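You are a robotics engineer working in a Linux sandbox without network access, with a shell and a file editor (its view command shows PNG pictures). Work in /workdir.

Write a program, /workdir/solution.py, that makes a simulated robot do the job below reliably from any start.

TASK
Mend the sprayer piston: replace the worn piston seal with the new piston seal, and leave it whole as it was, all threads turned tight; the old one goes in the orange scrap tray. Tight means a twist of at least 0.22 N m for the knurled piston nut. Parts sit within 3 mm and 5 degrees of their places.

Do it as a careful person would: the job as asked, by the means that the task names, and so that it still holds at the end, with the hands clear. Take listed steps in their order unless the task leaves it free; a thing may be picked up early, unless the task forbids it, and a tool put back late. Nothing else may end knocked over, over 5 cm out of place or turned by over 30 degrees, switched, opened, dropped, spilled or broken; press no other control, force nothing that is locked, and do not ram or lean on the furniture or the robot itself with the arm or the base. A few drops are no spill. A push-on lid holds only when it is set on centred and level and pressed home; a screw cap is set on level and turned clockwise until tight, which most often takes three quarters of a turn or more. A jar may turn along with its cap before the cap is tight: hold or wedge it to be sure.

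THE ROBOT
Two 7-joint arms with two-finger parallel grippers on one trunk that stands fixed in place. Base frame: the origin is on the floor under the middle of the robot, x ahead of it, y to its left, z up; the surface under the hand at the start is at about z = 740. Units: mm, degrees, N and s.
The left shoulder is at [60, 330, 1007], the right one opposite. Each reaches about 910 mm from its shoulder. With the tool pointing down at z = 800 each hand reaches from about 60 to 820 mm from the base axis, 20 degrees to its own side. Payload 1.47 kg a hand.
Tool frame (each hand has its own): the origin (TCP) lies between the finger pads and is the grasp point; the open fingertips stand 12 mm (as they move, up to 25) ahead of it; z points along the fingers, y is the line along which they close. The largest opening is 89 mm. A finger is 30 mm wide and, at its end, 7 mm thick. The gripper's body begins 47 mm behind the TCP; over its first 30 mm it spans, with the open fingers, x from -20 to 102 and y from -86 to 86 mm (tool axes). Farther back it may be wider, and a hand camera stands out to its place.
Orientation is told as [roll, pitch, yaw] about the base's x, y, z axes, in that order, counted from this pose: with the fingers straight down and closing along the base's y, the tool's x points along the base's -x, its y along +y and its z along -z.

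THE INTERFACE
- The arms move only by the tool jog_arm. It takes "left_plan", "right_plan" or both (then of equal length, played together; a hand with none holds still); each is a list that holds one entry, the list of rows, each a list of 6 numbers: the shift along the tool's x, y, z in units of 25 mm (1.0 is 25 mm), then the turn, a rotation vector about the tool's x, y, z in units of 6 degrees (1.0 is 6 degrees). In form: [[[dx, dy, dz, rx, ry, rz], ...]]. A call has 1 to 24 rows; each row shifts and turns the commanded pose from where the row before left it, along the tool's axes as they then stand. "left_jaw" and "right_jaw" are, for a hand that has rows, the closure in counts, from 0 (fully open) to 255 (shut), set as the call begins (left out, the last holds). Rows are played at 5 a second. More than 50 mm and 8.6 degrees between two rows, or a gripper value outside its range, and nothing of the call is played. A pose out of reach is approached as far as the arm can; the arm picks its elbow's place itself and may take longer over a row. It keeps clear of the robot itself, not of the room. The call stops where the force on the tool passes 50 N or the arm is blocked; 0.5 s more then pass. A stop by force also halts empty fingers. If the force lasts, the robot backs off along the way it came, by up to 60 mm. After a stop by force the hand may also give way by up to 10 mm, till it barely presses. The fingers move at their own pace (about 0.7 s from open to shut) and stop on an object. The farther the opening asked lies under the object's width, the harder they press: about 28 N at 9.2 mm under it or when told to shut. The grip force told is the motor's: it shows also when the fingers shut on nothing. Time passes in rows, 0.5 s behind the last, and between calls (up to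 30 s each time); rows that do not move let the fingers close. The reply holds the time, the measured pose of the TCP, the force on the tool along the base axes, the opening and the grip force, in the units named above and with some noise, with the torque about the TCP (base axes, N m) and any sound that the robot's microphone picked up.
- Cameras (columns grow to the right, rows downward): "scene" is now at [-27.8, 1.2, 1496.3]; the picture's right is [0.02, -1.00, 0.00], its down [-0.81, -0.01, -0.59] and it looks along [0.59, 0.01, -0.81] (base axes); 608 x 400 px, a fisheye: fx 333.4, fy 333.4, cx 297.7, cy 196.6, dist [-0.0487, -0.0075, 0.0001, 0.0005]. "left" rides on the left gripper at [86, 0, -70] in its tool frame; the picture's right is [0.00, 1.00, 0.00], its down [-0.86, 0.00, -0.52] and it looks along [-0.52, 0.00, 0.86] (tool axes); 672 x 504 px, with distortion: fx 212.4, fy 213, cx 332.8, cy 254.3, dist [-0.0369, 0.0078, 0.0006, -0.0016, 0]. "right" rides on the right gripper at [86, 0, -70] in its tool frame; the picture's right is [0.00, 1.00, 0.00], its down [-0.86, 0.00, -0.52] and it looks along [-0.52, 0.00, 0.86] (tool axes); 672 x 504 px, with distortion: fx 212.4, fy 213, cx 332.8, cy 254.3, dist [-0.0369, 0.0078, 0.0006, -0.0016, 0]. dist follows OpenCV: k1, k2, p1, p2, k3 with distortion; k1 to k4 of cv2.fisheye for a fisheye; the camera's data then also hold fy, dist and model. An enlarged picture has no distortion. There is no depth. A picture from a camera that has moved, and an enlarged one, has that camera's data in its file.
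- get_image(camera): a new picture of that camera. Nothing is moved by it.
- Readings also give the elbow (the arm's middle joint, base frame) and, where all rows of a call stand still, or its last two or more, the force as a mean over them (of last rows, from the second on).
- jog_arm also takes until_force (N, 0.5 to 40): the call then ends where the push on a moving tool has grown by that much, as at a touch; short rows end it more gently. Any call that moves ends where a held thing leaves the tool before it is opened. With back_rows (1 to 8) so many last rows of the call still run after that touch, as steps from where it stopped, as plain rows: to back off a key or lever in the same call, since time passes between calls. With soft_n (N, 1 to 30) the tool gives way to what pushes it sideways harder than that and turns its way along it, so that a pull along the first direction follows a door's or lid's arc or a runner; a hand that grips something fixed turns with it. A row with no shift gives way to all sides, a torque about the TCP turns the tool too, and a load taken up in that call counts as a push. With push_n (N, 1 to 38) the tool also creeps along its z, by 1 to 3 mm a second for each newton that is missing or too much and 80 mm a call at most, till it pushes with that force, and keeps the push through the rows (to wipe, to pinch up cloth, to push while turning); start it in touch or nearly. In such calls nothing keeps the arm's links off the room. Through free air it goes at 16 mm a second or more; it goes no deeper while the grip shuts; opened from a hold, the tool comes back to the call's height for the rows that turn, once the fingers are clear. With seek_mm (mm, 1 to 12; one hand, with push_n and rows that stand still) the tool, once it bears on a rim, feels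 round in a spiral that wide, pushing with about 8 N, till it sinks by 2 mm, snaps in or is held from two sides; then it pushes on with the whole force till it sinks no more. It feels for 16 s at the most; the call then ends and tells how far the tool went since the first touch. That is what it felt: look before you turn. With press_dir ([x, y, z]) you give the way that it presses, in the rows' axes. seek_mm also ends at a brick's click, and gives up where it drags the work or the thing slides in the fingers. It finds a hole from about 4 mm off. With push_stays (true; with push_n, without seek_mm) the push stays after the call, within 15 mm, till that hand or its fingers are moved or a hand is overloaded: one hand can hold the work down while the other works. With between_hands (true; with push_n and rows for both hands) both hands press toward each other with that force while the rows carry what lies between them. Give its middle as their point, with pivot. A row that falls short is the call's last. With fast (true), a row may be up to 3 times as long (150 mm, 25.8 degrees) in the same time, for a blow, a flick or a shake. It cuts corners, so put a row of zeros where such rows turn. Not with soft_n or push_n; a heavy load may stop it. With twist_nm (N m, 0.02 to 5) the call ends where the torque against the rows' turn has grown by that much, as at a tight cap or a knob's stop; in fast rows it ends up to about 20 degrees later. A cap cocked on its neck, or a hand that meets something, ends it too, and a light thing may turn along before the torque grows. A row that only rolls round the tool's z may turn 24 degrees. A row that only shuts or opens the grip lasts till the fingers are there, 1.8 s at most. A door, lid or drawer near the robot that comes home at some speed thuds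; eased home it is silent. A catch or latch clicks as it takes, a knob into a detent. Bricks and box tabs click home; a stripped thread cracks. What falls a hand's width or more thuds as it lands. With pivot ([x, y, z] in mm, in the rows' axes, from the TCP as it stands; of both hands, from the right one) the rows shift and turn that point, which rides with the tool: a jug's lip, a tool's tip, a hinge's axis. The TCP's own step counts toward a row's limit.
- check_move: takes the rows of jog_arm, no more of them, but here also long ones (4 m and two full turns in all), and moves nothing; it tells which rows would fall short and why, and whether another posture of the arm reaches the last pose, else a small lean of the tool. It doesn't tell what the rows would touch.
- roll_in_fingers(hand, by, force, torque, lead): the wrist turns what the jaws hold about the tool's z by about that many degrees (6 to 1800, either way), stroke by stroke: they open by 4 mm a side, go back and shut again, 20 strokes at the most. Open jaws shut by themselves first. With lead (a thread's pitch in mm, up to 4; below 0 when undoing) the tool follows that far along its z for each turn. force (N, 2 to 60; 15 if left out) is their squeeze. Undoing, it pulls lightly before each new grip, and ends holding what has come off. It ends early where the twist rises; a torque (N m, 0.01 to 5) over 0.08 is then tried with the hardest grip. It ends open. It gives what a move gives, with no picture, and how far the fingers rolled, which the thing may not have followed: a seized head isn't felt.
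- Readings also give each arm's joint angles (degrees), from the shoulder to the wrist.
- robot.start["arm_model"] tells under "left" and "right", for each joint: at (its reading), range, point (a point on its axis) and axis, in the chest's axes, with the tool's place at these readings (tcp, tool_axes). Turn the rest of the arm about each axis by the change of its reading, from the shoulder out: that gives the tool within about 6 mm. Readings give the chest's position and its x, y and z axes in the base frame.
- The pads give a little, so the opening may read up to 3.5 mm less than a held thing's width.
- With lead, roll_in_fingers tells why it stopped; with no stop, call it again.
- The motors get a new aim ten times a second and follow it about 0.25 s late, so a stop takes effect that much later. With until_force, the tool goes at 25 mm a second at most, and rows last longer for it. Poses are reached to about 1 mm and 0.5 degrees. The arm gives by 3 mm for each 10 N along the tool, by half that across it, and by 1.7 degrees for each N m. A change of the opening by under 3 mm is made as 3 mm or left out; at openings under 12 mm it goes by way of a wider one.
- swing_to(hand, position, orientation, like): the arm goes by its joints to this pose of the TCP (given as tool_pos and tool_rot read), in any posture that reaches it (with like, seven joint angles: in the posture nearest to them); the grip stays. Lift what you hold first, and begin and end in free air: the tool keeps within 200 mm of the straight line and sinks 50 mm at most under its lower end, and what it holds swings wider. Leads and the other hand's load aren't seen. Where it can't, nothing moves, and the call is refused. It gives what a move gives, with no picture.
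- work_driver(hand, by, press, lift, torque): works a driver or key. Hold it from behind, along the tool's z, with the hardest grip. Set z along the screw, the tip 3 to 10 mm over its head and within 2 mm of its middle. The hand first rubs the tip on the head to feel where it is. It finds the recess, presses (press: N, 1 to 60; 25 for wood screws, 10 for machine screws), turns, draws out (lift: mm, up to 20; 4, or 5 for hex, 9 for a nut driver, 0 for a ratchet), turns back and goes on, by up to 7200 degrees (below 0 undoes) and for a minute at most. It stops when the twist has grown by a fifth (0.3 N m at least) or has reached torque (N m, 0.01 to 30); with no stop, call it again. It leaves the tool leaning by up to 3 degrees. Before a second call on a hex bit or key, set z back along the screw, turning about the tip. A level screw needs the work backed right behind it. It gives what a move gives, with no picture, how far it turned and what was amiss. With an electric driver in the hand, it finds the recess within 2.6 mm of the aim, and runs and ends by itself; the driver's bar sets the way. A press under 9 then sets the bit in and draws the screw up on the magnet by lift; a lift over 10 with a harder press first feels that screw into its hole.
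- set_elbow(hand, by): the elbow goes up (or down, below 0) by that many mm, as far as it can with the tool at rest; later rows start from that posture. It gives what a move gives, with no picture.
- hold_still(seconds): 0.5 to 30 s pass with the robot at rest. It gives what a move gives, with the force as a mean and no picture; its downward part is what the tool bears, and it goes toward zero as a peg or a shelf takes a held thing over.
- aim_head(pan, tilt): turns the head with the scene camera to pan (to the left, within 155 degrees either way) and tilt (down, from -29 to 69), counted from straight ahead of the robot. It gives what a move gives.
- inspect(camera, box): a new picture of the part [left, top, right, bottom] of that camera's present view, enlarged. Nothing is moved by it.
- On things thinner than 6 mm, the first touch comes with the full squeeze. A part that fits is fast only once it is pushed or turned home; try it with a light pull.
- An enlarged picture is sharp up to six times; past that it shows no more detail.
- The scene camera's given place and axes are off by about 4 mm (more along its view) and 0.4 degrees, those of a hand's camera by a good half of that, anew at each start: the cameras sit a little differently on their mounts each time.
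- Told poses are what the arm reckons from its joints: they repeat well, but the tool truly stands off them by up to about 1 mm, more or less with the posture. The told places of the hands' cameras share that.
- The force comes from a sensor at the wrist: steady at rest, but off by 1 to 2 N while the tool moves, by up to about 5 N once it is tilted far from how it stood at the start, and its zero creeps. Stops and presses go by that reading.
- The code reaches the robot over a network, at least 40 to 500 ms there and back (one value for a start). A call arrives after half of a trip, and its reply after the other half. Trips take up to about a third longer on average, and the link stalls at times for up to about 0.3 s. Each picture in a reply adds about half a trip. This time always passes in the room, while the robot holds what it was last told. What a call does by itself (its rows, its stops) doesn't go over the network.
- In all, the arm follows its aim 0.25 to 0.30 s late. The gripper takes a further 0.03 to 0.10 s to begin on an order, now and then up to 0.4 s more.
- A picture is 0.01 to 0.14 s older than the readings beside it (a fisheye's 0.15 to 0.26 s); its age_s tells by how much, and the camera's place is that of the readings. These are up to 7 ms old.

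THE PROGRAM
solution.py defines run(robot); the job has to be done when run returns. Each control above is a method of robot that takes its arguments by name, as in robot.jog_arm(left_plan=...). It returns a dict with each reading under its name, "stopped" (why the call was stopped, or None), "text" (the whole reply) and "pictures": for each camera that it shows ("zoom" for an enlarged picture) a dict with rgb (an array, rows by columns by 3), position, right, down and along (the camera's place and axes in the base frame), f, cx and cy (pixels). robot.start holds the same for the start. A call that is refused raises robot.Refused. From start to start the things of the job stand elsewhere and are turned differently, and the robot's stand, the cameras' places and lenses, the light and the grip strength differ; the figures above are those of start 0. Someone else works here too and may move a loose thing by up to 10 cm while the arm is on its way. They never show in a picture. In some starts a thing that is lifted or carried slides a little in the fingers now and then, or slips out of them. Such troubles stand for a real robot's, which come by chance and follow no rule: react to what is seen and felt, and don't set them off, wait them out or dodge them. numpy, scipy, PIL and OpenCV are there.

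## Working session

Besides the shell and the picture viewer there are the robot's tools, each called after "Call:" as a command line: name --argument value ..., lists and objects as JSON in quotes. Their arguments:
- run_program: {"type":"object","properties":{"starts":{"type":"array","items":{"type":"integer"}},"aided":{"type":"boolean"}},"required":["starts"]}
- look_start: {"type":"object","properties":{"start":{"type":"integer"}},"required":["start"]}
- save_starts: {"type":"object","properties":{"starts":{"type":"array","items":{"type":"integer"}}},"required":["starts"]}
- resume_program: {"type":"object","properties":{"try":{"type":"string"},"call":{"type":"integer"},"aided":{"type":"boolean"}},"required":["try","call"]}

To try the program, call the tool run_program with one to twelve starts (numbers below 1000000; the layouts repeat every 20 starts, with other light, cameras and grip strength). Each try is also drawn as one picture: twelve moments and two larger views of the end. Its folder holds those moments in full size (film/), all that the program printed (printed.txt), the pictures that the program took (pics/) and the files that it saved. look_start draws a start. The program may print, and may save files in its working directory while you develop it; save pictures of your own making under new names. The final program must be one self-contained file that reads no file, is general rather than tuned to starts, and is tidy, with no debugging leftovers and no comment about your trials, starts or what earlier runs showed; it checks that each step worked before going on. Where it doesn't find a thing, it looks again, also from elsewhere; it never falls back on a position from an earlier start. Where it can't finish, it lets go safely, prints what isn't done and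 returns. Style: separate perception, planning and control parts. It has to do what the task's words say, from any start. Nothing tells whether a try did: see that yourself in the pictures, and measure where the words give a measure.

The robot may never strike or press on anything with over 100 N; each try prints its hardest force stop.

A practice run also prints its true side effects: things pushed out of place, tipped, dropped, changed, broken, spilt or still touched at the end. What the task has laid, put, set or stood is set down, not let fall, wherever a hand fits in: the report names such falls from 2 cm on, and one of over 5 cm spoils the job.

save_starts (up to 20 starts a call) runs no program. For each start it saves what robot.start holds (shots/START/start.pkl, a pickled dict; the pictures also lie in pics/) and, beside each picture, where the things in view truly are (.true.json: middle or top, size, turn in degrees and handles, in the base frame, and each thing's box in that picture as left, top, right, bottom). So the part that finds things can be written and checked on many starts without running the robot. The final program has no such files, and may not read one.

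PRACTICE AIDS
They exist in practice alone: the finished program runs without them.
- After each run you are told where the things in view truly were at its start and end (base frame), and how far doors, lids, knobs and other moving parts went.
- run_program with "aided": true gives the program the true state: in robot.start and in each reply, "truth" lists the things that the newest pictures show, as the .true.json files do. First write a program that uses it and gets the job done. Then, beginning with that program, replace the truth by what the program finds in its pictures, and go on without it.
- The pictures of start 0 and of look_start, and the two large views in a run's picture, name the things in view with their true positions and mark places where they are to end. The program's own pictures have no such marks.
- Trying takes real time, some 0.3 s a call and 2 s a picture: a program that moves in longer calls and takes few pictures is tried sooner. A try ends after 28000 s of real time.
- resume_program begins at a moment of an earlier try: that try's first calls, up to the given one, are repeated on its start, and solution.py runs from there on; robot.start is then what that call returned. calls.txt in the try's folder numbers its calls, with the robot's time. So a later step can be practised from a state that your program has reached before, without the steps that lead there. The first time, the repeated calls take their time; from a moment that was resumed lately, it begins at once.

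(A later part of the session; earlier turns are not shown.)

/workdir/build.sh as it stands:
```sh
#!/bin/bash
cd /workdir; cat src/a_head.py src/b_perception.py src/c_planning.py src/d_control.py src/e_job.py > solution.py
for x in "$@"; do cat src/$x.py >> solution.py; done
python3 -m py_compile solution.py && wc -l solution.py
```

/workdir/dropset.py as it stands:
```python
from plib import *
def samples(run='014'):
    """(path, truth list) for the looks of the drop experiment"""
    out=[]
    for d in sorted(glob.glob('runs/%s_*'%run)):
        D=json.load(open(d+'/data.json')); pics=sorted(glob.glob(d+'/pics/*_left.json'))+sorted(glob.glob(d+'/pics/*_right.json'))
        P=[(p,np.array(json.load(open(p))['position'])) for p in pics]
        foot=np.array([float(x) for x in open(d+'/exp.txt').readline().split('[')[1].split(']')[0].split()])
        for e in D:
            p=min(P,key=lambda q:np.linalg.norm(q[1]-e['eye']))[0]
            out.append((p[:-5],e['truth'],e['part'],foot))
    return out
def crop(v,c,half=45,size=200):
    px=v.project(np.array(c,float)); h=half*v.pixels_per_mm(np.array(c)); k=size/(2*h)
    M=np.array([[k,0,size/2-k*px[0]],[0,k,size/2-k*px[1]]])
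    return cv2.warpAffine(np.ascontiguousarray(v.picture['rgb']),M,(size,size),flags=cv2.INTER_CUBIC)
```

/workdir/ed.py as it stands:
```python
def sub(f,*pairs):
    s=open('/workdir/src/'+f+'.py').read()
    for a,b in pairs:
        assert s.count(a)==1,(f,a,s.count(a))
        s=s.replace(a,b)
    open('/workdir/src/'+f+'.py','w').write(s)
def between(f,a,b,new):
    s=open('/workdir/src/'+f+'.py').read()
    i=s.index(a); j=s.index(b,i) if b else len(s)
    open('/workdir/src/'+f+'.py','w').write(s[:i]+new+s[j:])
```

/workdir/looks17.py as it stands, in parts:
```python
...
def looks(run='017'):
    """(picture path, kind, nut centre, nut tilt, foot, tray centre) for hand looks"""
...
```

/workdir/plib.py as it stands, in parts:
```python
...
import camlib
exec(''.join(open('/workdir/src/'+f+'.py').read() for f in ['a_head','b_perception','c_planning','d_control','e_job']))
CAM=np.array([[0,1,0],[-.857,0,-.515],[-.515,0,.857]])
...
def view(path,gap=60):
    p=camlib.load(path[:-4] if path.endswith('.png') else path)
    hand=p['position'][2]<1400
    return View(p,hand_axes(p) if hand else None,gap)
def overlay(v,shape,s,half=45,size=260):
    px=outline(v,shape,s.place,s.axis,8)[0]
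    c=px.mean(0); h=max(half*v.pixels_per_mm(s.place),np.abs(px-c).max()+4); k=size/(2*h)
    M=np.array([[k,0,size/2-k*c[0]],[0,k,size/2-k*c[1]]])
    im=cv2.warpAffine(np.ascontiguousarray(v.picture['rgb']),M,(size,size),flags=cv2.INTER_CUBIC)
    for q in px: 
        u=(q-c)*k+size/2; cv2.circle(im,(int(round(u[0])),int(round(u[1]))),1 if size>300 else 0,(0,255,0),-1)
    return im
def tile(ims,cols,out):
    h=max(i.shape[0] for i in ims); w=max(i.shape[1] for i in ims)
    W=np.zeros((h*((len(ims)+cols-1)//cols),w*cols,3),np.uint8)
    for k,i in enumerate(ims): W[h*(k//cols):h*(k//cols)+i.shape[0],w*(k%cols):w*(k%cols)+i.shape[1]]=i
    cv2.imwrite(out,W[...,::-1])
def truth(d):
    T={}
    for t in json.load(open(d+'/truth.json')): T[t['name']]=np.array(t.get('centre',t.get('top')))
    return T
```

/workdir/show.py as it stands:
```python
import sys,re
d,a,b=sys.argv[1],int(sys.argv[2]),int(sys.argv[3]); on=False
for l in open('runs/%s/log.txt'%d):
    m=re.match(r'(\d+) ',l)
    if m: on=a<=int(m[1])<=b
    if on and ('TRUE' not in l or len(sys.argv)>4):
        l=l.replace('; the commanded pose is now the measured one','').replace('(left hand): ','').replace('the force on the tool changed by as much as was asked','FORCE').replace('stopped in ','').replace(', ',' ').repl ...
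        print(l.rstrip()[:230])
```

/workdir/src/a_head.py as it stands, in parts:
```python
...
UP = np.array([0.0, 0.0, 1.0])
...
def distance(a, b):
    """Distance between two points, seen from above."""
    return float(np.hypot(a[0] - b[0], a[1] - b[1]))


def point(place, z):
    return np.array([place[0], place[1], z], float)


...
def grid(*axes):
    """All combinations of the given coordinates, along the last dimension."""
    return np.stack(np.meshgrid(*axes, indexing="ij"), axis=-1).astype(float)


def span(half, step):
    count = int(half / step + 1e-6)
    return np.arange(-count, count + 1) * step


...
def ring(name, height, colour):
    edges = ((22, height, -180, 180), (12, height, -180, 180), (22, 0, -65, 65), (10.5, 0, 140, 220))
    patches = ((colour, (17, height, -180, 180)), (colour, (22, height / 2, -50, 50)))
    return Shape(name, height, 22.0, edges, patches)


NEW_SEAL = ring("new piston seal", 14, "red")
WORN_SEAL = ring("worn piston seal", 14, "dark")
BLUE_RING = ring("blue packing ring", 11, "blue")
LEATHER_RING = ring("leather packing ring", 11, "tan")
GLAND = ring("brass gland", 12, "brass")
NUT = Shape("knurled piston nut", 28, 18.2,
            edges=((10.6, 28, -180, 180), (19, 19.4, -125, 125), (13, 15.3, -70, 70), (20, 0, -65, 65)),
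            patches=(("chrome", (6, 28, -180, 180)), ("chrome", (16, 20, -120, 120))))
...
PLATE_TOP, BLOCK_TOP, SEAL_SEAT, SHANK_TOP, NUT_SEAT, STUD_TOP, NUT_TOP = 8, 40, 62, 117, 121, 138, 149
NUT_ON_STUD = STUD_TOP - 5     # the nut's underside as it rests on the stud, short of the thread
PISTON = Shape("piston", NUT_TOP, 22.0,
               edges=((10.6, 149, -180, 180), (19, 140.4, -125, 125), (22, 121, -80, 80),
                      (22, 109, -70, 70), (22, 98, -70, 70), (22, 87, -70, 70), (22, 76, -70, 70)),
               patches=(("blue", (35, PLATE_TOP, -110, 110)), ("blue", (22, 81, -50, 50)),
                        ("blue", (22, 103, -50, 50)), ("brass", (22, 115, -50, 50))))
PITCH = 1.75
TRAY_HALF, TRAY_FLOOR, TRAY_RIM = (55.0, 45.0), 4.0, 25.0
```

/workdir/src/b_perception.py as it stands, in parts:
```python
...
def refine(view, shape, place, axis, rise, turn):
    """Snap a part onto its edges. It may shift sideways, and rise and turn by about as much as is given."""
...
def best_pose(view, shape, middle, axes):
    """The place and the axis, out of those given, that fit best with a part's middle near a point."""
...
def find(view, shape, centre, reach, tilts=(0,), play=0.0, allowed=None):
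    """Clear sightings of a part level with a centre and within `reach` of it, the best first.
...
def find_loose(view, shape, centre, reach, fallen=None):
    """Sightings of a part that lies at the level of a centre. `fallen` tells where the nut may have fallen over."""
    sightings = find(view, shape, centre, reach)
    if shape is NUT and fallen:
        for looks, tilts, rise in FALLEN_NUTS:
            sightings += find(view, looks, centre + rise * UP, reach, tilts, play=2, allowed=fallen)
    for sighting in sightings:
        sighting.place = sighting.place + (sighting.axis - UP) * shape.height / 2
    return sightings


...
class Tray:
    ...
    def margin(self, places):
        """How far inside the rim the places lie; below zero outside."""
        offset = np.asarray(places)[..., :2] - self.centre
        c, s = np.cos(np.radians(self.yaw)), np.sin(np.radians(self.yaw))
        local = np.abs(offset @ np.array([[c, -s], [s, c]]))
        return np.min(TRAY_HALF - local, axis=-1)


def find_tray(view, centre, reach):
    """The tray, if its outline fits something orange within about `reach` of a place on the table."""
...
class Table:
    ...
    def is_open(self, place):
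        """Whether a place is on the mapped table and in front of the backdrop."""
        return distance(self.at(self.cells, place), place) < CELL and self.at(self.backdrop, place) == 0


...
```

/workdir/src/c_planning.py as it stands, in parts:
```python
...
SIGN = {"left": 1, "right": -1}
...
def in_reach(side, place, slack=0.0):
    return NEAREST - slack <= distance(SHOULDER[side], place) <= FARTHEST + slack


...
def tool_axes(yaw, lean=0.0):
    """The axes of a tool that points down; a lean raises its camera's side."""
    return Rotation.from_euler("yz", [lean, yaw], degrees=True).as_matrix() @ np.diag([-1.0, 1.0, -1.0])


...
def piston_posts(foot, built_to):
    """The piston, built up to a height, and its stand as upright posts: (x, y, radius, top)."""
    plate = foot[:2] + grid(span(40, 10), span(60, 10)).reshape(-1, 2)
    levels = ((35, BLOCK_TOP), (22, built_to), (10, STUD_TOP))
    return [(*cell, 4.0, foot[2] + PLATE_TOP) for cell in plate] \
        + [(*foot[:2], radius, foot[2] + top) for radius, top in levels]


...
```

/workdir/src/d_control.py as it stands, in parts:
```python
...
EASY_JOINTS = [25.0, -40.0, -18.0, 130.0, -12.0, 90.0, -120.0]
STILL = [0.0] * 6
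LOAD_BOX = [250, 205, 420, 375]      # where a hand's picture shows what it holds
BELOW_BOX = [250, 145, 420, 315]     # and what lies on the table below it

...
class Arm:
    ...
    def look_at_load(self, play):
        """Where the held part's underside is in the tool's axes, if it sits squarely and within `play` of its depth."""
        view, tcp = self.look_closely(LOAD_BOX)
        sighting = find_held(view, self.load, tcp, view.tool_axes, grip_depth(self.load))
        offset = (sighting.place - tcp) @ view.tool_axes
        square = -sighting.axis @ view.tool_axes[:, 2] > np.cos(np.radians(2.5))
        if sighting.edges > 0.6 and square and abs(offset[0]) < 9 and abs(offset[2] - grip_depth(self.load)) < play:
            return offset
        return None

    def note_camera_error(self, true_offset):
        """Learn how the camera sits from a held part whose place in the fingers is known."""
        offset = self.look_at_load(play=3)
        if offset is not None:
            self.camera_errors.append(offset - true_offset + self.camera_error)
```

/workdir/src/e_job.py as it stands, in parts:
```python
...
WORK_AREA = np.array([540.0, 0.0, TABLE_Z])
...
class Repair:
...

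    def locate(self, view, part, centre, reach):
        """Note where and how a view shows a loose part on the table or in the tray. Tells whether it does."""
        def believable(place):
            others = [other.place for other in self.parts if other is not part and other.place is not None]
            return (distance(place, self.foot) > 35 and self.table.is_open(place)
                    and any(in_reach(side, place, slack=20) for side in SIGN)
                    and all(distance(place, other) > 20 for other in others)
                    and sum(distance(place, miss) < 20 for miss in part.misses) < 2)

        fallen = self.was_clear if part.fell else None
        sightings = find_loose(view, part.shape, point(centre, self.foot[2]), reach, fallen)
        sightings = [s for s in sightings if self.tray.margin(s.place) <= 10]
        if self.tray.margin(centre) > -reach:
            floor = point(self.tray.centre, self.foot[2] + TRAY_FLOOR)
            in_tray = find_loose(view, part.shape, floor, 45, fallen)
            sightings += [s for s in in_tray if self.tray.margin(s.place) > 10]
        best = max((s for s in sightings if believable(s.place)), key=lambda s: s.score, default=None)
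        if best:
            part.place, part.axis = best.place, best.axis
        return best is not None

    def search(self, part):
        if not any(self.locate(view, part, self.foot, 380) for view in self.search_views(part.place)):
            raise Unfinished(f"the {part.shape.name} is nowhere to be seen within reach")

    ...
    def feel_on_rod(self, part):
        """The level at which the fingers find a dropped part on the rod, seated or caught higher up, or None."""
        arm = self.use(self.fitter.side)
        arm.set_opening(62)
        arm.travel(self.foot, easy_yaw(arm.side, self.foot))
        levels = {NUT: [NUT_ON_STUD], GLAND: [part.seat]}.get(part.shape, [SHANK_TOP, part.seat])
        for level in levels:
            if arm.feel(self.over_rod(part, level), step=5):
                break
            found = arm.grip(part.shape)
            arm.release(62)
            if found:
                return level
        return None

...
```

```bash
cd /workdir && grep -h -A1 ">> find_held" runs/018_start1{68,77,79}/log.txt | grep -v "^--" | cut -c1-170 | head -60; diff <(sed -n '/^def refine/,/^def plain/p;/^def find_held/,/^@data/p' bak/src_013/b_perception.py) <(sed -n '/^def refine/,/^def plain/p;/^def find_held/,/^@data/p' src/b_perception.py) | head -120; grep -n "def look_at_load" -A22 bak/src_013/d_control.py
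```

```text
   >> find_held ('brass g', [-4.63, 0.54, 32.44], '[543.2  72.7 898.2] e0.87 c0.00 tilt0.7')
   >> look_at_load (False, [])
   >> find_held ('blue pa', [-4.61, 0.52, 31.67], '[542.6  73.2 898.2] e0.85 c0.00 tilt0.5')
   >> look_at_load (False, [])
   >> find_held ('blue pa', [-4.62, 0.51, 31.68], '[542.6  73.  898. ] e0.84 c0.00 tilt0.8')
   >> look_at_load (True, [])
   >> find_held ('blue pa', [-9.27, 0.61, 22.45], '[546.1  75.8 907.7] e0.52 c0.00 tilt24.5')
   >> look_at_load (False, [])
   >> find_held ('leather', [-3.63, 0.46, 32.94], '[542.2  70.8 897.4] e0.83 c0.00 tilt1.1')
   >> look_at_load (False, [])
   >> find_held ('blue pa', [-3.37, 0.46, 32.82], '[541.9  71.6 897.7] e0.86 c0.00 tilt0.8')
   >> look_at_load (False, [])
   >> find_held ('worn pi', [-3.33, 0.46, 36.58], '[542.5  71.8 893.1] e0.64 c0.00 tilt0.9')
   >> look_at_load (False, [])
   >> find_held ('new pis', [-3.23, 0.6, 37.41], '[432.6 -34.1 786.8] e0.92 c0.00 tilt0.7')
   >> look_at_load (False, [])
   >> find_held ('new pis', [-3.34, 0.38, 36.26], '[635.1 315.4 787.5] e0.75 c0.00 tilt1.2')
   >> look_at_load (False, [])
   >> find_held ('new pis', [-3.52, 0.55, 37.07], '[561.1 270.4 787.6] e0.84 c0.00 tilt1.5')
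   >> look_at_load (False, [])
   >> find_held ('new pis', [-4.13, 0.47, 36.37], '[559.9 271.3 787.9] e0.85 c0.00 tilt1.5')
   >> look_at_load (False, [])
   >> find_held ('new pis', [-2.9, 0.51, 36.27], '[559.8 270.4 788.5] e0.83 c0.00 tilt1.3')
   >> look_at_load (False, [])
   >> find_held ('new pis', [-3.24, 0.39, 36.62], '[560.2 270.6 788.5] e0.84 c0.00 tilt1.3')
   >> look_at_load (False, [])
   >> find_held ('new pis', [-2.98, 0.47, 36.91], '[559.8 271.  787.9] e0.84 c0.00 tilt1.4')
   >> look_at_load (False, [])
   >> find_held ('new pis', [-4.19, 0.48, 36.68], '[561.3 269.6 788.1] e0.84 c0.00 tilt1.5')
   >> look_at_load (False, [])
   >> find_held ('new pis', [-3.01, 0.46, 36.67], '[560.  271.1 788. ] e0.84 c0.00 tilt1.5')
   >> look_at_load (False, [])
   >> find_held ('new pis', [-3.56, 0.51, 36.65], '[559.7 271.  787.9] e0.84 c0.00 tilt1.5')
   >> look_at_load (False, [])
   >> find_held ('brass g', [-1.03, 1.69, 24.68], '[638.4 123.1 905.7] e0.91 c0.00 tilt0.3')
   >> look_at_load (True, [])
   >> find_held ('blue pa', [0.58, 0.59, 26.38], '[637.9 120.4 904.1] e0.85 c0.00 tilt0.5')
   >> look_at_load (True, [[-1.2, 1.1, -2.2]])
   >> find_held ('leather', [-0.35, 0.39, 27.75], '[639.2 120.8 902.3] e0.83 c0.00 tilt0.8')
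   >> look_at_load (True, [[-1.1, 1.5, -2.3]])
   >> find_held ('blue pa', [-0.41, 0.16, 27.63], '[640.2 120.  903.4] e0.86 c0.00 tilt0.0')
   >> look_at_load (True, [[-1.3, 1.6, -2.1]])
   >> find_held ('blue pa', [-0.33, 0.3, 27.63], '[639.7 120.2 903.3] e0.86 c0.00 tilt0.3')
   >> look_at_load (True, [[-1.5, 1.3, -2.3]])
   >> find_held ('blue pa', [-0.08, 0.28, 26.56], '[639.1 120.  904. ] e0.86 c0.00 tilt0.0')
   >> look_at_load (True, [[-1.5, 1.3, -2.3]])
   >> find_held ('worn pi', [0.92, 0.28, 31.61], '[638.  119.4 897.4] e0.69 c0.00 tilt0.7')
   >> look_at_load (True, [[-1.4, 1.4, -2.5]])
   >> find_held ('new pis', [-2.62, 0.29, 30.5], '[548.   38.4 741.2] e0.85 c0.00 tilt1.0')
   >> look_at_load (True, [[-0.9, 1.6, -2.1]])
   >> find_held ('brass g', [-1.58, 1.0, 30.52], '[490.4  71.5 900.1] e0.93 c0.00 tilt0.0')
   >> look_at_load (False, [])
   >> find_held ('blue pa', [-1.86, 1.07, 29.7], '[490.5  72.1 899.9] e0.87 c0.00 tilt0.8')
   >> look_at_load (True, [])
   >> find_held ('leather', [0.26, -0.14, 27.61], '[489.8  70.4 901.9] e0.85 c0.00 tilt0.0')
   >> look_at_load (True, [[-2.2, 1.2, 2.9]])
   >> find_held ('leather', [0.1, -0.11, 27.68], '[489.9  70.5 901.9] e0.85 c0.00 tilt0.0')
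   >> look_at_load (True, [[-2.1, 1.1, 3.0]])
   >> find_held ('leather', [0.43, -0.06, 26.96], '[489.3  69.9 904.3] e0.87 c0.00 tilt0.3')
   >> look_at_load (True, [[-2.1, 1.1, 3.0]])
1,2c1,2
< def refine(view, shape, place, axis, play=(5.0, 5.0, 0.01, 0.01, 0.01)):
<     """Snap a part onto its edges. `play` is how far it may shift (x, y, z) and lean (about x, y)."""
---
> def refine(view, shape, place, axis, rise, turn):
>     """Snap a part onto its edges. It may shift sideways, and rise and turn by about as much as is given."""
4c4
<         return place + change[:3], Rotation.from_rotvec([*change[3:], 0], degrees=True).apply(axis)
---
>         return place + change[:3], Rotation.from_rotvec(change[3:], degrees=True).apply(axis)
11c11,12
<     scale, change = view.pixels_per_mm(place), np.zeros(5)
---
>     scale, change = view.pixels_per_mm(place), np.zeros(6)
>     play = np.maximum([5, 5, rise, turn, turn, turn], 0.01)
27,45c28
< def find(view, shape, centre, reach):
<     """Clear sightings of a part standing level with a centre and within `reach` of it, the best first."""
<     places = centre + grid(span(reach, CELL), span(reach, CELL), [0])[:, :, 0]
<     scores = np.zeros(places.shape[:2])
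<     likely = view.sees(places + shape.height * UP)
<     likely[likely] = colour_score(view, shape, places[likely], UP) > 0.5
<     if not likely.any():
<         return []
<     scores[likely] = edge_score(view, shape, places[likely], UP, 1.2)
<     peaks = (scores == ndimage.maximum_filter(scores, 11)) & (scores > 0.2)
<     sightings = []
<     for place in places[peaks][np.argsort(-scores[peaks])[:4]]:
<         nearby = place + grid(span(2.5, 0.5), span(2.5, 0.5), [0]).reshape(-1, 3)
<         sightings.append(refine(view, shape, nearby[edge_score(view, shape, nearby, UP, 0.5).argmax()], UP))
<     clear = [sighting for sighting in sightings if sighting.edges > 0.45 and sighting.colour > 0.6]
<     return sorted(clear, key=lambda sighting: -sighting.score)
< 
< 
< def find_held(view, shape, tcp, tool_axes, depth):
---
> def plain_cells(view, centre, reach):
48d30
<     """The sighting of a held part whose underside should lie `depth` ahead of the TCP."""
50,51d31
<     offsets = grid(span(14.4, 1.2), span(4.8, 1.2), depth + span(10, 2), span(24, 8)).reshape(-1, 4)
<     places = tcp + offsets[:, :3] @ tool_axes.T
54,55d33
<     lean = np.radians(offsets[:, 3:])
<     axes = np.sin(lean) * tool_axes[:, 0] - np.cos(lean) * tool_axes[:, 2]
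58,59d35
<     scores = edge_score(view, shape, places, axes, 0.7)
<     scores -= 0.002 * np.abs(offsets[:, 3]) + 0.004 * np.abs(offsets[:, 2] - depth)
61,63c37
<     sightings = [refine(view, shape, places[i], axes[i], play=(5, 5, 4, 4, 4)) for i in np.argsort(-scores)[:3]]
<     sightings = [refine(view, shape, places[i], axes[i], play=(5, 5, 4, 4, 4)) for i in np.argsort(-scores)[:3]]
<     return max(sightings, key=lambda sighting: sighting.edges)
---
>     sightings = [refine(view, shape, places[i], axes[i], rise=4, turn=4) for i in np.argsort(-scores)[:3]]
67,68d40
< 
< 
70,104d41
< @dataclass
< class Tray:
<     centre: np.ndarray
<     yaw: float
<     score: float
< 
<     def margin(self, places):
<         """How far inside the rim the places lie; below zero outside."""
<         offset = np.asarray(places)[..., :2] - self.centre
<         c, s = np.cos(np.radians(self.yaw)), np.sin(np.radians(self.yaw))
<         local = np.abs(offset @ np.array([[c, -s], [s, c]]))
<         return np.min(TRAY_HALF - local, axis=-1)
< 
< 
< def find_tray(view, centre, reach):
<     """The tray, if its outline fits something orange within about `reach` of a place on the table."""
<     window, floor = grid(span(93, 3), span(93, 3)), centre[2]
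<     for half, yaw_step in ((reach + 90, 30), (105, 5)):
<         cells = point(centre, floor + TRAY_RIM) + grid(span(half, 3), span(half, 3), [0])[:, :, 0]
<         orange = ((2 * view.shows("orange", cells) - 1) * view.sees(cells)).astype(np.float32)
<         foot_shift = (view.eye[:2] - centre[:2]) * TRAY_RIM / (view.eye[2] - floor)
<         trays = []
<         for yaw in range(0, 180, yaw_step):
<             rim = Tray(np.zeros(2), yaw, 0)
<             margin = np.maximum(rim.margin(window), rim.margin(window - foot_shift) - 3)
<             inside, around = margin > 1, (margin < -1) & (margin > -13)
<             scores = cv2.filter2D(orange, -1, 0.6 * inside / inside.sum() - 0.4 * around / around.sum(),
<                                   borderType=cv2.BORDER_CONSTANT)
<             trays.append(Tray(cells.reshape(-1, 3)[scores.argmax(), :2], yaw, float(scores.max())))
<         best = max(trays, key=lambda tray: tray.score)
<         centre = best.centre
<     return best if best.score > 0.6 else None
< 
< 
< def plain_cells(view, centre, reach):
193:    def look_at_load(self):
194-        """Where the held part's underside is in the tool's axes, and the sighting of it."""
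195-        view, tcp = self.view_of(self.robot.inspect(camera=self.side, box=[250, 205, 420, 375])["pictures"]["zoom"])
196-        sighting = find_held(view, self.load, tcp, view.tool_axes, grip_depth(self.load))
197-        return (sighting.place - tcp) @ view.tool_axes, sighting
198-
199-    def note_camera_error(self, true_offset):
200-        """Learn how the camera sits from a held part whose place in the fingers is known."""
201-        offset, sighting = self.look_at_load()
202-        if sighting.edges > 0.6 and sighting.tilt < 2:
203-            self.camera_errors.append(offset - true_offset + np.median(self.camera_errors or [np.zeros(3)], axis=0))
204-
```

```bash
cd /workdir && python3 - <<'EOF'
from ed import *
sub('d_control',('offset = self.look_at_load(play=3)\n        if offset is not None:\n            self.camera_errors','offset = self.look_at_load(play=4)\n        if offset is not None:\n            self.camera_errors'),
('''        offset = (sighting.place - tcp) @ view.tool_axes
''','''        offset = (sighting.place - tcp) @ view.tool_axes
        play += 0 if self.camera_errors else CAMERA_PLAY
'''),
('''STILL = [0.0] * 6
''','''STILL = [0.0] * 6
CAMERA_PLAY = 6.0                    # how far a hand's camera may be off before its error is known
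'''),('abs(offset[0]) < 9 and','abs(offset[0]) < 6 + play and'))
sub('e_job',('''        levels = {NUT: [NUT_ON_STUD], GLAND: [part.seat]}.get(part.shape, [SHANK_TOP, part.seat])
''','''        levels = [NUT_ON_STUD] if part is self.nut else [*np.arange(SHANK_TOP - 4, part.seat, -9), part.seat]
'''),('''            if found:
                return level
''','''            if found:
                return level if part is self.nut else max(level - 4, part.seat)
'''))
EOF
python3 show.py 018_start176 116 172 t | grep -E "plan_grasp|pick/feel|approach/feel|locate|TRUE" | cut -c1-210 | awk '!/TRUE/ || !s++'; ls runs/018_start176/pics | sed -n 20,60p | grep png | tr '\n' ' '
```

```text
      TRUE new p[444 -100 747] t0 blue [540 -30 821] t0 leath[532 19 753] t0 blue [372 75 745] t0 brass[514 102 746] t0 knurl[407 -4 754] t0 worn [540 -30 809] t0 orang[581 -203 752] t0
   >> locate (True 'leather' [533.4 20.9 740.0] [-0.0 0.0 1.0])
   >> plan_grasp [272.0 0.0]
131 309.0 pick/approach/feel l [533.4 20.9 855.5] [0.0 0.0 -88.1] F [-0.5 0.0 0.1] Tz 0.0 w 61.9 0.1 j 67 110 until=5.0
   >> locate (True 'leather' [531.7 14.2 740.0] [0.0 -0.0 1.0])
134 314.1 take/pick/feel l [532.5 13.8 795.4] [0.0 -0.1 -88.1] F [-0.3 -0.1 0.7] Tz -0.01 w 61.9 0.1 j 65 108 until=5.0 row 14 FORCE; the commanded pose now l
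   >> plan_grasp [306.0 -15.0]
136 320.8 pick/approach/feel l [528.6 18.2 855.7] [0.0 -15.0 -53.6] F [0.2 0.1 0.6] Tz -0.02 w 61.9 0.0 j 72 133 until=5.0
   >> locate (True 'leather' [536.3 14.4 740.0] [-0.0 0.0 1.0])
139 326.2 take/pick/feel l [532.8 18.9 795.8] [-0.1 -15.1 -53.6] F [-1.1 1.0 1.3] Tz 0.0 w 61.9 0.2 j 66 126 until=5.0 row 14 FORCE; the commanded pose now l
   >> plan_grasp [246.0 -15.0]
141 333.5 pick/approach/feel l [539.1 18.1 855.3] [-0.3 -15.0 -113.2] F [-0.3 0.4 0.1] Tz 0.03 w 61.9 0.0 j 55 73 until=5.0
   >> locate (True 'leather' [529.1 12.5 740.0] [0.0 0.0 1.0])
144 336.8 take/pick/feel l [531.6 16.4 842.7] [0.2 -15.2 -113.3] F [-0.6 0.1 0.8] Tz 0.04 w 61.9 0.0 j 55 72 until=5.0 row 5 FORCE; the commanded pose now li
   >> plan_grasp [306.0 -15.0]
146 343.9 pick/approach/feel l [526.1 16.6 855.7] [0.3 -14.8 -54.4] F [-0.2 0.1 0.2] Tz 0.02 w 61.9 0.0 j 70 134 until=5.0
   >> locate (True 'leather' [536.2 14.5 740.0] [-0.0 0.0 1.0])
149 349.4 take/pick/feel l [533.2 19.5 795.9] [0.2 -14.9 -54.5] F [-0.9 0.9 0.9] Tz -0.03 w 61.9 0.5 j 64 127 until=5.0 row 14 FORCE; the commanded pose now l
   >> plan_grasp [246.0 -15.0]
151 356.7 pick/approach/feel l [537.8 17.7 855.4] [-0.1 -15.1 -113.3] F [-0.6 -0.1 -0.1] Tz 0.03 w 61.9 0.1 j 53 73 until=5.0
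   >> locate (True 'leather' [529.1 12.2 740.0] [0.0 0.0 1.0])
154 360.0 take/pick/feel l [531.5 15.7 842.9] [0.1 -15.2 -113.3] F [-0.5 0.4 0.8] Tz 0.02 w 61.9 0.1 j 53 73 until=5.0 row 5 FORCE; the commanded pose now li
   >> plan_grasp [306.0 -15.0]
156 367.1 pick/approach/feel l [526.2 16.6 855.3] [-0.2 -14.7 -54.2] F [-0.2 0.0 0.1] Tz 0.01 w 61.9 0.0 j 68 135 until=5.0
   >> locate (True 'leather' [536.4 14.4 740.0] [-0.0 0.0 1.0])
159 372.6 take/pick/feel l [532.1 19.1 791.4] [-0.2 -14.7 -54.3] F [-1.1 0.4 -0.2] Tz -0.03 w 61.9 0.5 j 62 127 until=5.0 row 15 FORCE; the commanded pose now l
   >> plan_grasp [246.0 -15.0]
161 380.4 pick/approach/feel l [539.0 18.4 855.3] [0.1 -14.6 -113.3] F [-0.3 0.2 0.2] Tz 0.02 w 61.9 0.0 j 52 74 until=5.0
   >> locate (True 'leather' [528.3 12.6 740.0] [0.0 0.0 1.0])
164 384.5 take/pick/feel l [531.3 15.5 843.2] [0.3 -14.7 -113.4] F [-1.0 0.5 1.5] Tz 0.02 w 61.9 0.1 j 53 74 until=5.0 row 5 FORCE; the commanded pose now li
   >> plan_grasp [306.0 -15.0]
166 392.5 pick/approach/feel l [524.8 18.7 855.0] [-0.4 -15.1 -54.1] F [-0.6 0.0 -0.1] Tz 0.02 w 61.9 0.0 j 66 135 until=5.0
   >> locate (True 'leather' [536.3 13.6 740.0] [-0.0 0.0 1.0])
169 397.7 take/pick/feel l [532.4 19.5 795.2] [-0.5 -15.1 -54.2] F [-1.1 0.8 0.8] Tz -0.01 w 61.9 0.2 j 60 127 until=5.0 row 14 FORCE; the commanded pose now l
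   >> plan_grasp [246.0 -15.0]
171 405.1 pick/approach/feel l [538.5 18.0 855.4] [0.0 -14.6 -113.5] F [-0.5 0.1 0.1] Tz 0.02 w 61.9 0.1 j 52 74 until=5.0
   >> locate (True 'leather' [529.4 12.1 740.0] [0.0 0.0 1.0])
085_zoom.png 087_left.png 099_zoom.png 116_left.png 120_zoom.png 126_left.png 139_zoom.png 158_left.png 163_zoom.png 169_zoom.png 174_zoom.png 180_zoom.png 185_zoom.png 191_zoom.png 197_zoom.png 202_zoom.png 208_zoom.png 213_zoom.png 220_left.png 233_zoom.png 234_zoom.png 
```

```bash
cd /workdir && python3 - <<'EOF'
from ed import *
between('e_job','    def locate(','    def search(self','''    def support(self, place):
        """How high over the table a part lies at a place: in the tray, on the stand's plate, or on neither."""
        on_plate = np.all(np.abs(place[:2] - self.foot[:2]) < PLATE_HALF)
        return TRAY_FLOOR if self.tray.margin(place) > 10 else PLATE_TOP * on_plate

    def locate(self, view, part, centre, reach):
        """Note where and how a view shows a loose part. Tells whether it does."""
        def believable(place):
            others = [other.place for other in self.parts if other is not part and other.place is not None]
            return (distance(place, self.foot) > 35 and self.table.is_open(place)
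                    and any(in_reach(side, place, slack=20) for side in SIGN)
                    and all(distance(place, other) > 20 for other in others)
                    and sum(distance(place, miss) < 20 for miss in part.misses) < 2)

        fallen = self.was_clear if part.fell else None
        for sighting in find_loose(view, part.shape, point(centre, self.foot[2]), reach, fallen):
            ray = view.eye - sighting.place - part.shape.height / 2 * UP
            place = sighting.place + ray / ray[2] * self.support(sighting.place)
            if believable(place):
                part.place, part.axis = place, sighting.axis
                return True
        return False

''')
sub('b_perception',('''        sighting.place = sighting.place + (sighting.axis - UP) * shape.height / 2
    return sightings
''','''        sighting.place = sighting.place + (sighting.axis - UP) * shape.height / 2
    return sorted(sightings, key=lambda sighting: -sighting.score)
'''),
('''    """Sightings of a part that lies at the level of a centre. `fallen` tells where the nut may have fallen over."""
''','''    """Sightings of a part that lies at the level of a centre, the best first, each placed as if it stood upright.

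    `fallen` tells of places whether the nut may have fallen over there."""
'''))
sub('a_head',('PITCH = 1.75\n','PITCH = 1.75\nPLATE_HALF = (40.0, 60.0)\n'))
sub('c_planning',('grid(span(40, 10), span(60, 10))','grid(*(span(half, 10) for half in PLATE_HALF))'))
EOF
cat > t13.py <<'EOF'
# regression of the loose-part finder on hand looks and head zooms of earlier runs
from looks17 import *
from multiprocessing import Pool
import sys
SH={'new p':NEW_SEAL,'worn':WORN_SEAL,'blue':BLUE_RING,'leath':LEATHER_RING,'brass':GLAND,'knurl':NUT}
S=[s for run in sys.argv[1:] for s in looks(run) if s['cam']!='scene' and s['call']=='get_image' and ('pick' in s['who'] or 'tray' in s['who'] or 'scrap' in s['who'])]
def job(s):
    v=view(s['path'],58); tcp=v.eye-v.tool_axes@np.array([86,0,-70.]); out=[]
    for k,L in s['T'].items():
        for c,t in L:
            if k in SH and c[2]<775 and distance(c,tcp)<25:
                r=find_loose(v,SH[k],point(c,740),40)
                if not r: out.append((k,s['path'],None,None,c[2],t)); continue
                x=r[0]; h=c[2]-0.5-740-SH[k].height/2; h=0 if h<2.5 else 4 if h<6 else 8; ray=v.eye-x.place-SH[k].height/2*UP
                out.append((k,s['path'],distance(x.place+ray/ray[2]*h,c-0.5),x.score,h,t))
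    return out
if __name__=='__main__':
    with Pool(2) as p: R=sum(p.map(job,S),[])
    for k in SH:
        for h in(0,4,8):
            r=[x for x in R if x[0]==k and x[2] is not None and x[4]==h]
            if r: print(k,h,len(r),'err med %.1f max %.1f'%(np.median([x[2] for x in r]),max(x[2] for x in r)),'score min %.2f med %.2f'%(min(x[3] for x in r),np.median([x[3] for x in r])))
    print([x for x in R if x[2] is None])
EOF
time python3 t13.py 013 018
```

```text
new p 0 48 err med 1.2 max 3.6 score min 0.75 med 0.85
worn 0 4 err med 1.7 max 3.4 score min 0.60 med 0.66
worn 4 15 err med 2.5 max 4.2 score min 0.58 med 0.74
blue 0 28 err med 2.4 max 5.0 score min 0.84 med 0.88
leath 0 15 err med 2.3 max 4.5 score min 0.80 med 0.85
brass 0 13 err med 2.1 max 4.2 score min 0.79 med 0.84
knurl 0 15 err med 2.4 max 5.8 score min 0.54 med 0.70
[('worn', 'runs/013_start61/pics/188_right', None, None, np.float64(751.5), 0)]
real	0m29.115s
user	0m51.049s
sys	0m3.567s
```

```bash
cd /workdir && cat > t14.py <<'EOF'
from looks17 import *
from dropset import crop
s=[s for s in looks('013') if s['path']=='runs/013_start61/pics/188_right'][0]; print(s['who'],s['T']['worn'])
c=s['T']['worn'][0][0]; v=view(s['path'],56)
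for z in(740,744):
    print(z,[(x.place.round(1),round(x.edges,2),round(x.colour,2)) for x in find(v,WORN_SEAL,point(c,z),40)])
    x=refine(v,WORN_SEAL,*best_pose(v,WORN_SEAL,point(c,z+7),UP[None]),0,0); print(x)
tile([crop(v,c,70,400),overlay(v,WORN_SEAL,x,35,400)],2,'v/a.png')
EOF
python3 t14.py; grep -n -A6 "get_image right" runs/013_start61/log.txt | grep -E "get_image|>> " | cut -c1-160
```

```text
scrap/lies_in_tray/look [(array([ 615.5, -146.5,  751.5]), 0)]
740 []
Sighting(place=array([ 614.20967769, -145.54321645,  739.99971809]), axis=array([-5.96524651e-07,  5.70502776e-06,  1.00000000e+00]), edges=0.7711616394998334, colour=0.4908854365348816)
744 []
Sighting(place=array([ 613.66600693, -144.44094249,  743.99962514]), axis=array([1.10522712e-06, 2.54379791e-06, 1.00000000e+00]), edges=0.7612984253077427, colour=0.5203450322151184)
192:143 None get_image right take/pick/look
194-   >> find ['worn pi', '[351.6   2.7 740.3] e0.65 c0.93 tilt0.0']
199:148 None get_image right scrap/look
201-   >> find_tray Tray(centre=array([ 615.41754178, -137.65913223]), yaw=170, score=0.9115719795227051)
207:154 None get_image right scrap/lies_in_tray/look
209-   >> find_tray Tray(centre=array([ 615.41754178, -137.65913223]), yaw=170, score=0.8420238494873047)
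210-   >> find ['worn pi']
211-   >> find ['worn pi']
213:156 None get_image right search/search_views/look
215-   >> find ['worn pi']
216-   >> find ['worn pi']
```

View /workdir/v/a.png

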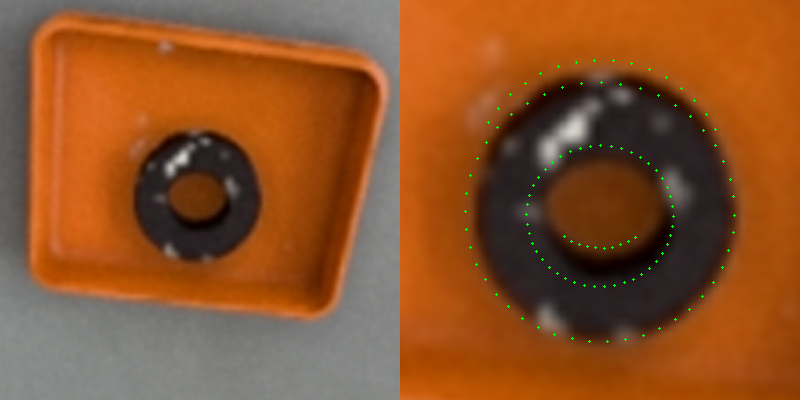

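```bash
cd /workdir && python3 - <<'EOF'
from ed import *
sub('a_head',('(colour, (22, height / 2, -50, 50)))\n    return','(colour, (20, height / 2, -50, 50)))\n    return'))
EOF
python3 t13.py 013 018; cat > t15.py <<'EOF'
# head views: piston, new seal, tray
from plib import *
from multiprocessing import Pool
def job(d):
    T=truth(d); out=[]
    p=sorted(glob.glob(d+'/pics/*_zoom.png'))[0]; v=view(p)
    foot=point(T['brass gland'],740); r=find(v,PISTON,WORK_AREA,380)
    if not r: return d,'NO PISTON'
    v.eye+=foot-r[0].place
    n=find_loose(v,NEW_SEAL,foot,380); tray=find_tray(v,foot,380)
    tc=T.get('orange scrap tray',T.get('scrap'))
    return d[5:],'piston %.1f %.2f n%d'%(distance(r[0].place,foot),r[0].score,len(r)),'seal',['%.1f %.2f'%(distance(x.place,T['new piston seal']),x.score) for x in n],'tray',tray and '%.1f %.2f'%(distance(tray.centre,tc),tray.score)
if __name__=='__main__':
    with Pool(2) as p:
        for r in p.map(job,sorted(glob.glob('runs/009_*')+glob.glob('runs/010_*'))): print(*r)
EOF
time python3 t15.py
```

```text
new p 0 48 err med 1.2 max 3.6 score min 0.75 med 0.85
worn 0 4 err med 1.7 max 3.4 score min 0.63 med 0.72
worn 4 16 err med 2.7 max 4.2 score min 0.71 med 0.76
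blue 0 28 err med 2.4 max 5.0 score min 0.84 med 0.88
leath 0 15 err med 2.3 max 4.5 score min 0.80 med 0.85
brass 0 13 err med 2.1 max 4.2 score min 0.79 med 0.84
knurl 0 15 err med 2.4 max 5.8 score min 0.54 med 0.70
[]
009_start20 piston 6.0 0.91 n1 seal ['1.5 0.97'] tray 1.4 0.97
009_start21 piston 7.8 0.93 n1 seal ['0.5 0.93'] tray 1.0 0.96
009_start22 piston 6.9 0.91 n1 seal ['2.0 0.96'] tray 2.8 0.96
009_start23 piston 3.3 0.92 n1 seal ['2.2 0.96'] tray 2.2 0.98
009_start24 piston 5.2 0.88 n1 seal [] tray 1.4 0.98
009_start25 piston 1.0 0.93 n1 seal ['1.9 0.98'] tray 2.8 0.96
009_start26 piston 8.2 0.83 n1 seal ['1.9 0.94'] tray 1.4 0.97
009_start27 piston 6.4 0.91 n1 seal ['1.4 0.96'] tray 1.4 0.98
009_start28 piston 6.2 0.88 n1 seal ['1.2 0.96'] tray 2.2 0.97
009_start29 piston 9.0 0.79 n1 seal ['2.7 0.94'] tray 4.2 0.96
009_start30 piston 4.6 0.93 n1 seal ['2.8 0.98'] tray 2.8 0.96
009_start31 piston 4.8 0.88 n1 seal ['1.5 0.96'] tray 2.2 0.96
010_start32 piston 8.8 0.93 n1 seal ['1.1 0.96'] tray 2.8 0.97
010_start33 piston 2.7 0.87 n1 seal ['1.5 0.95'] tray 3.2 0.97
010_start34 piston 13.9 0.88 n1 seal ['2.2 0.94'] tray 4.1 0.96
010_start35 piston 6.7 0.94 n1 seal ['1.0 0.48'] tray 1.0 0.97
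010_start36 piston 3.7 0.94 n1 seal ['2.2 0.96'] tray 1.4 0.96
010_start37 piston 13.7 0.90 n1 seal ['2.7 0.94'] tray 2.2 0.95
010_start38 piston 14.3 0.91 n1 seal ['4.1 0.91'] tray 3.2 0.95
010_start39 piston 7.6 0.90 n2 seal ['3.1 0.96'] tray 2.2 0.96
real	0m18.538s
user	0m33.182s
sys	0m1.178s
```

```bash
cd /workdir && ./build.sh z_debug z_fault
```

```text
1413 solution.py
```

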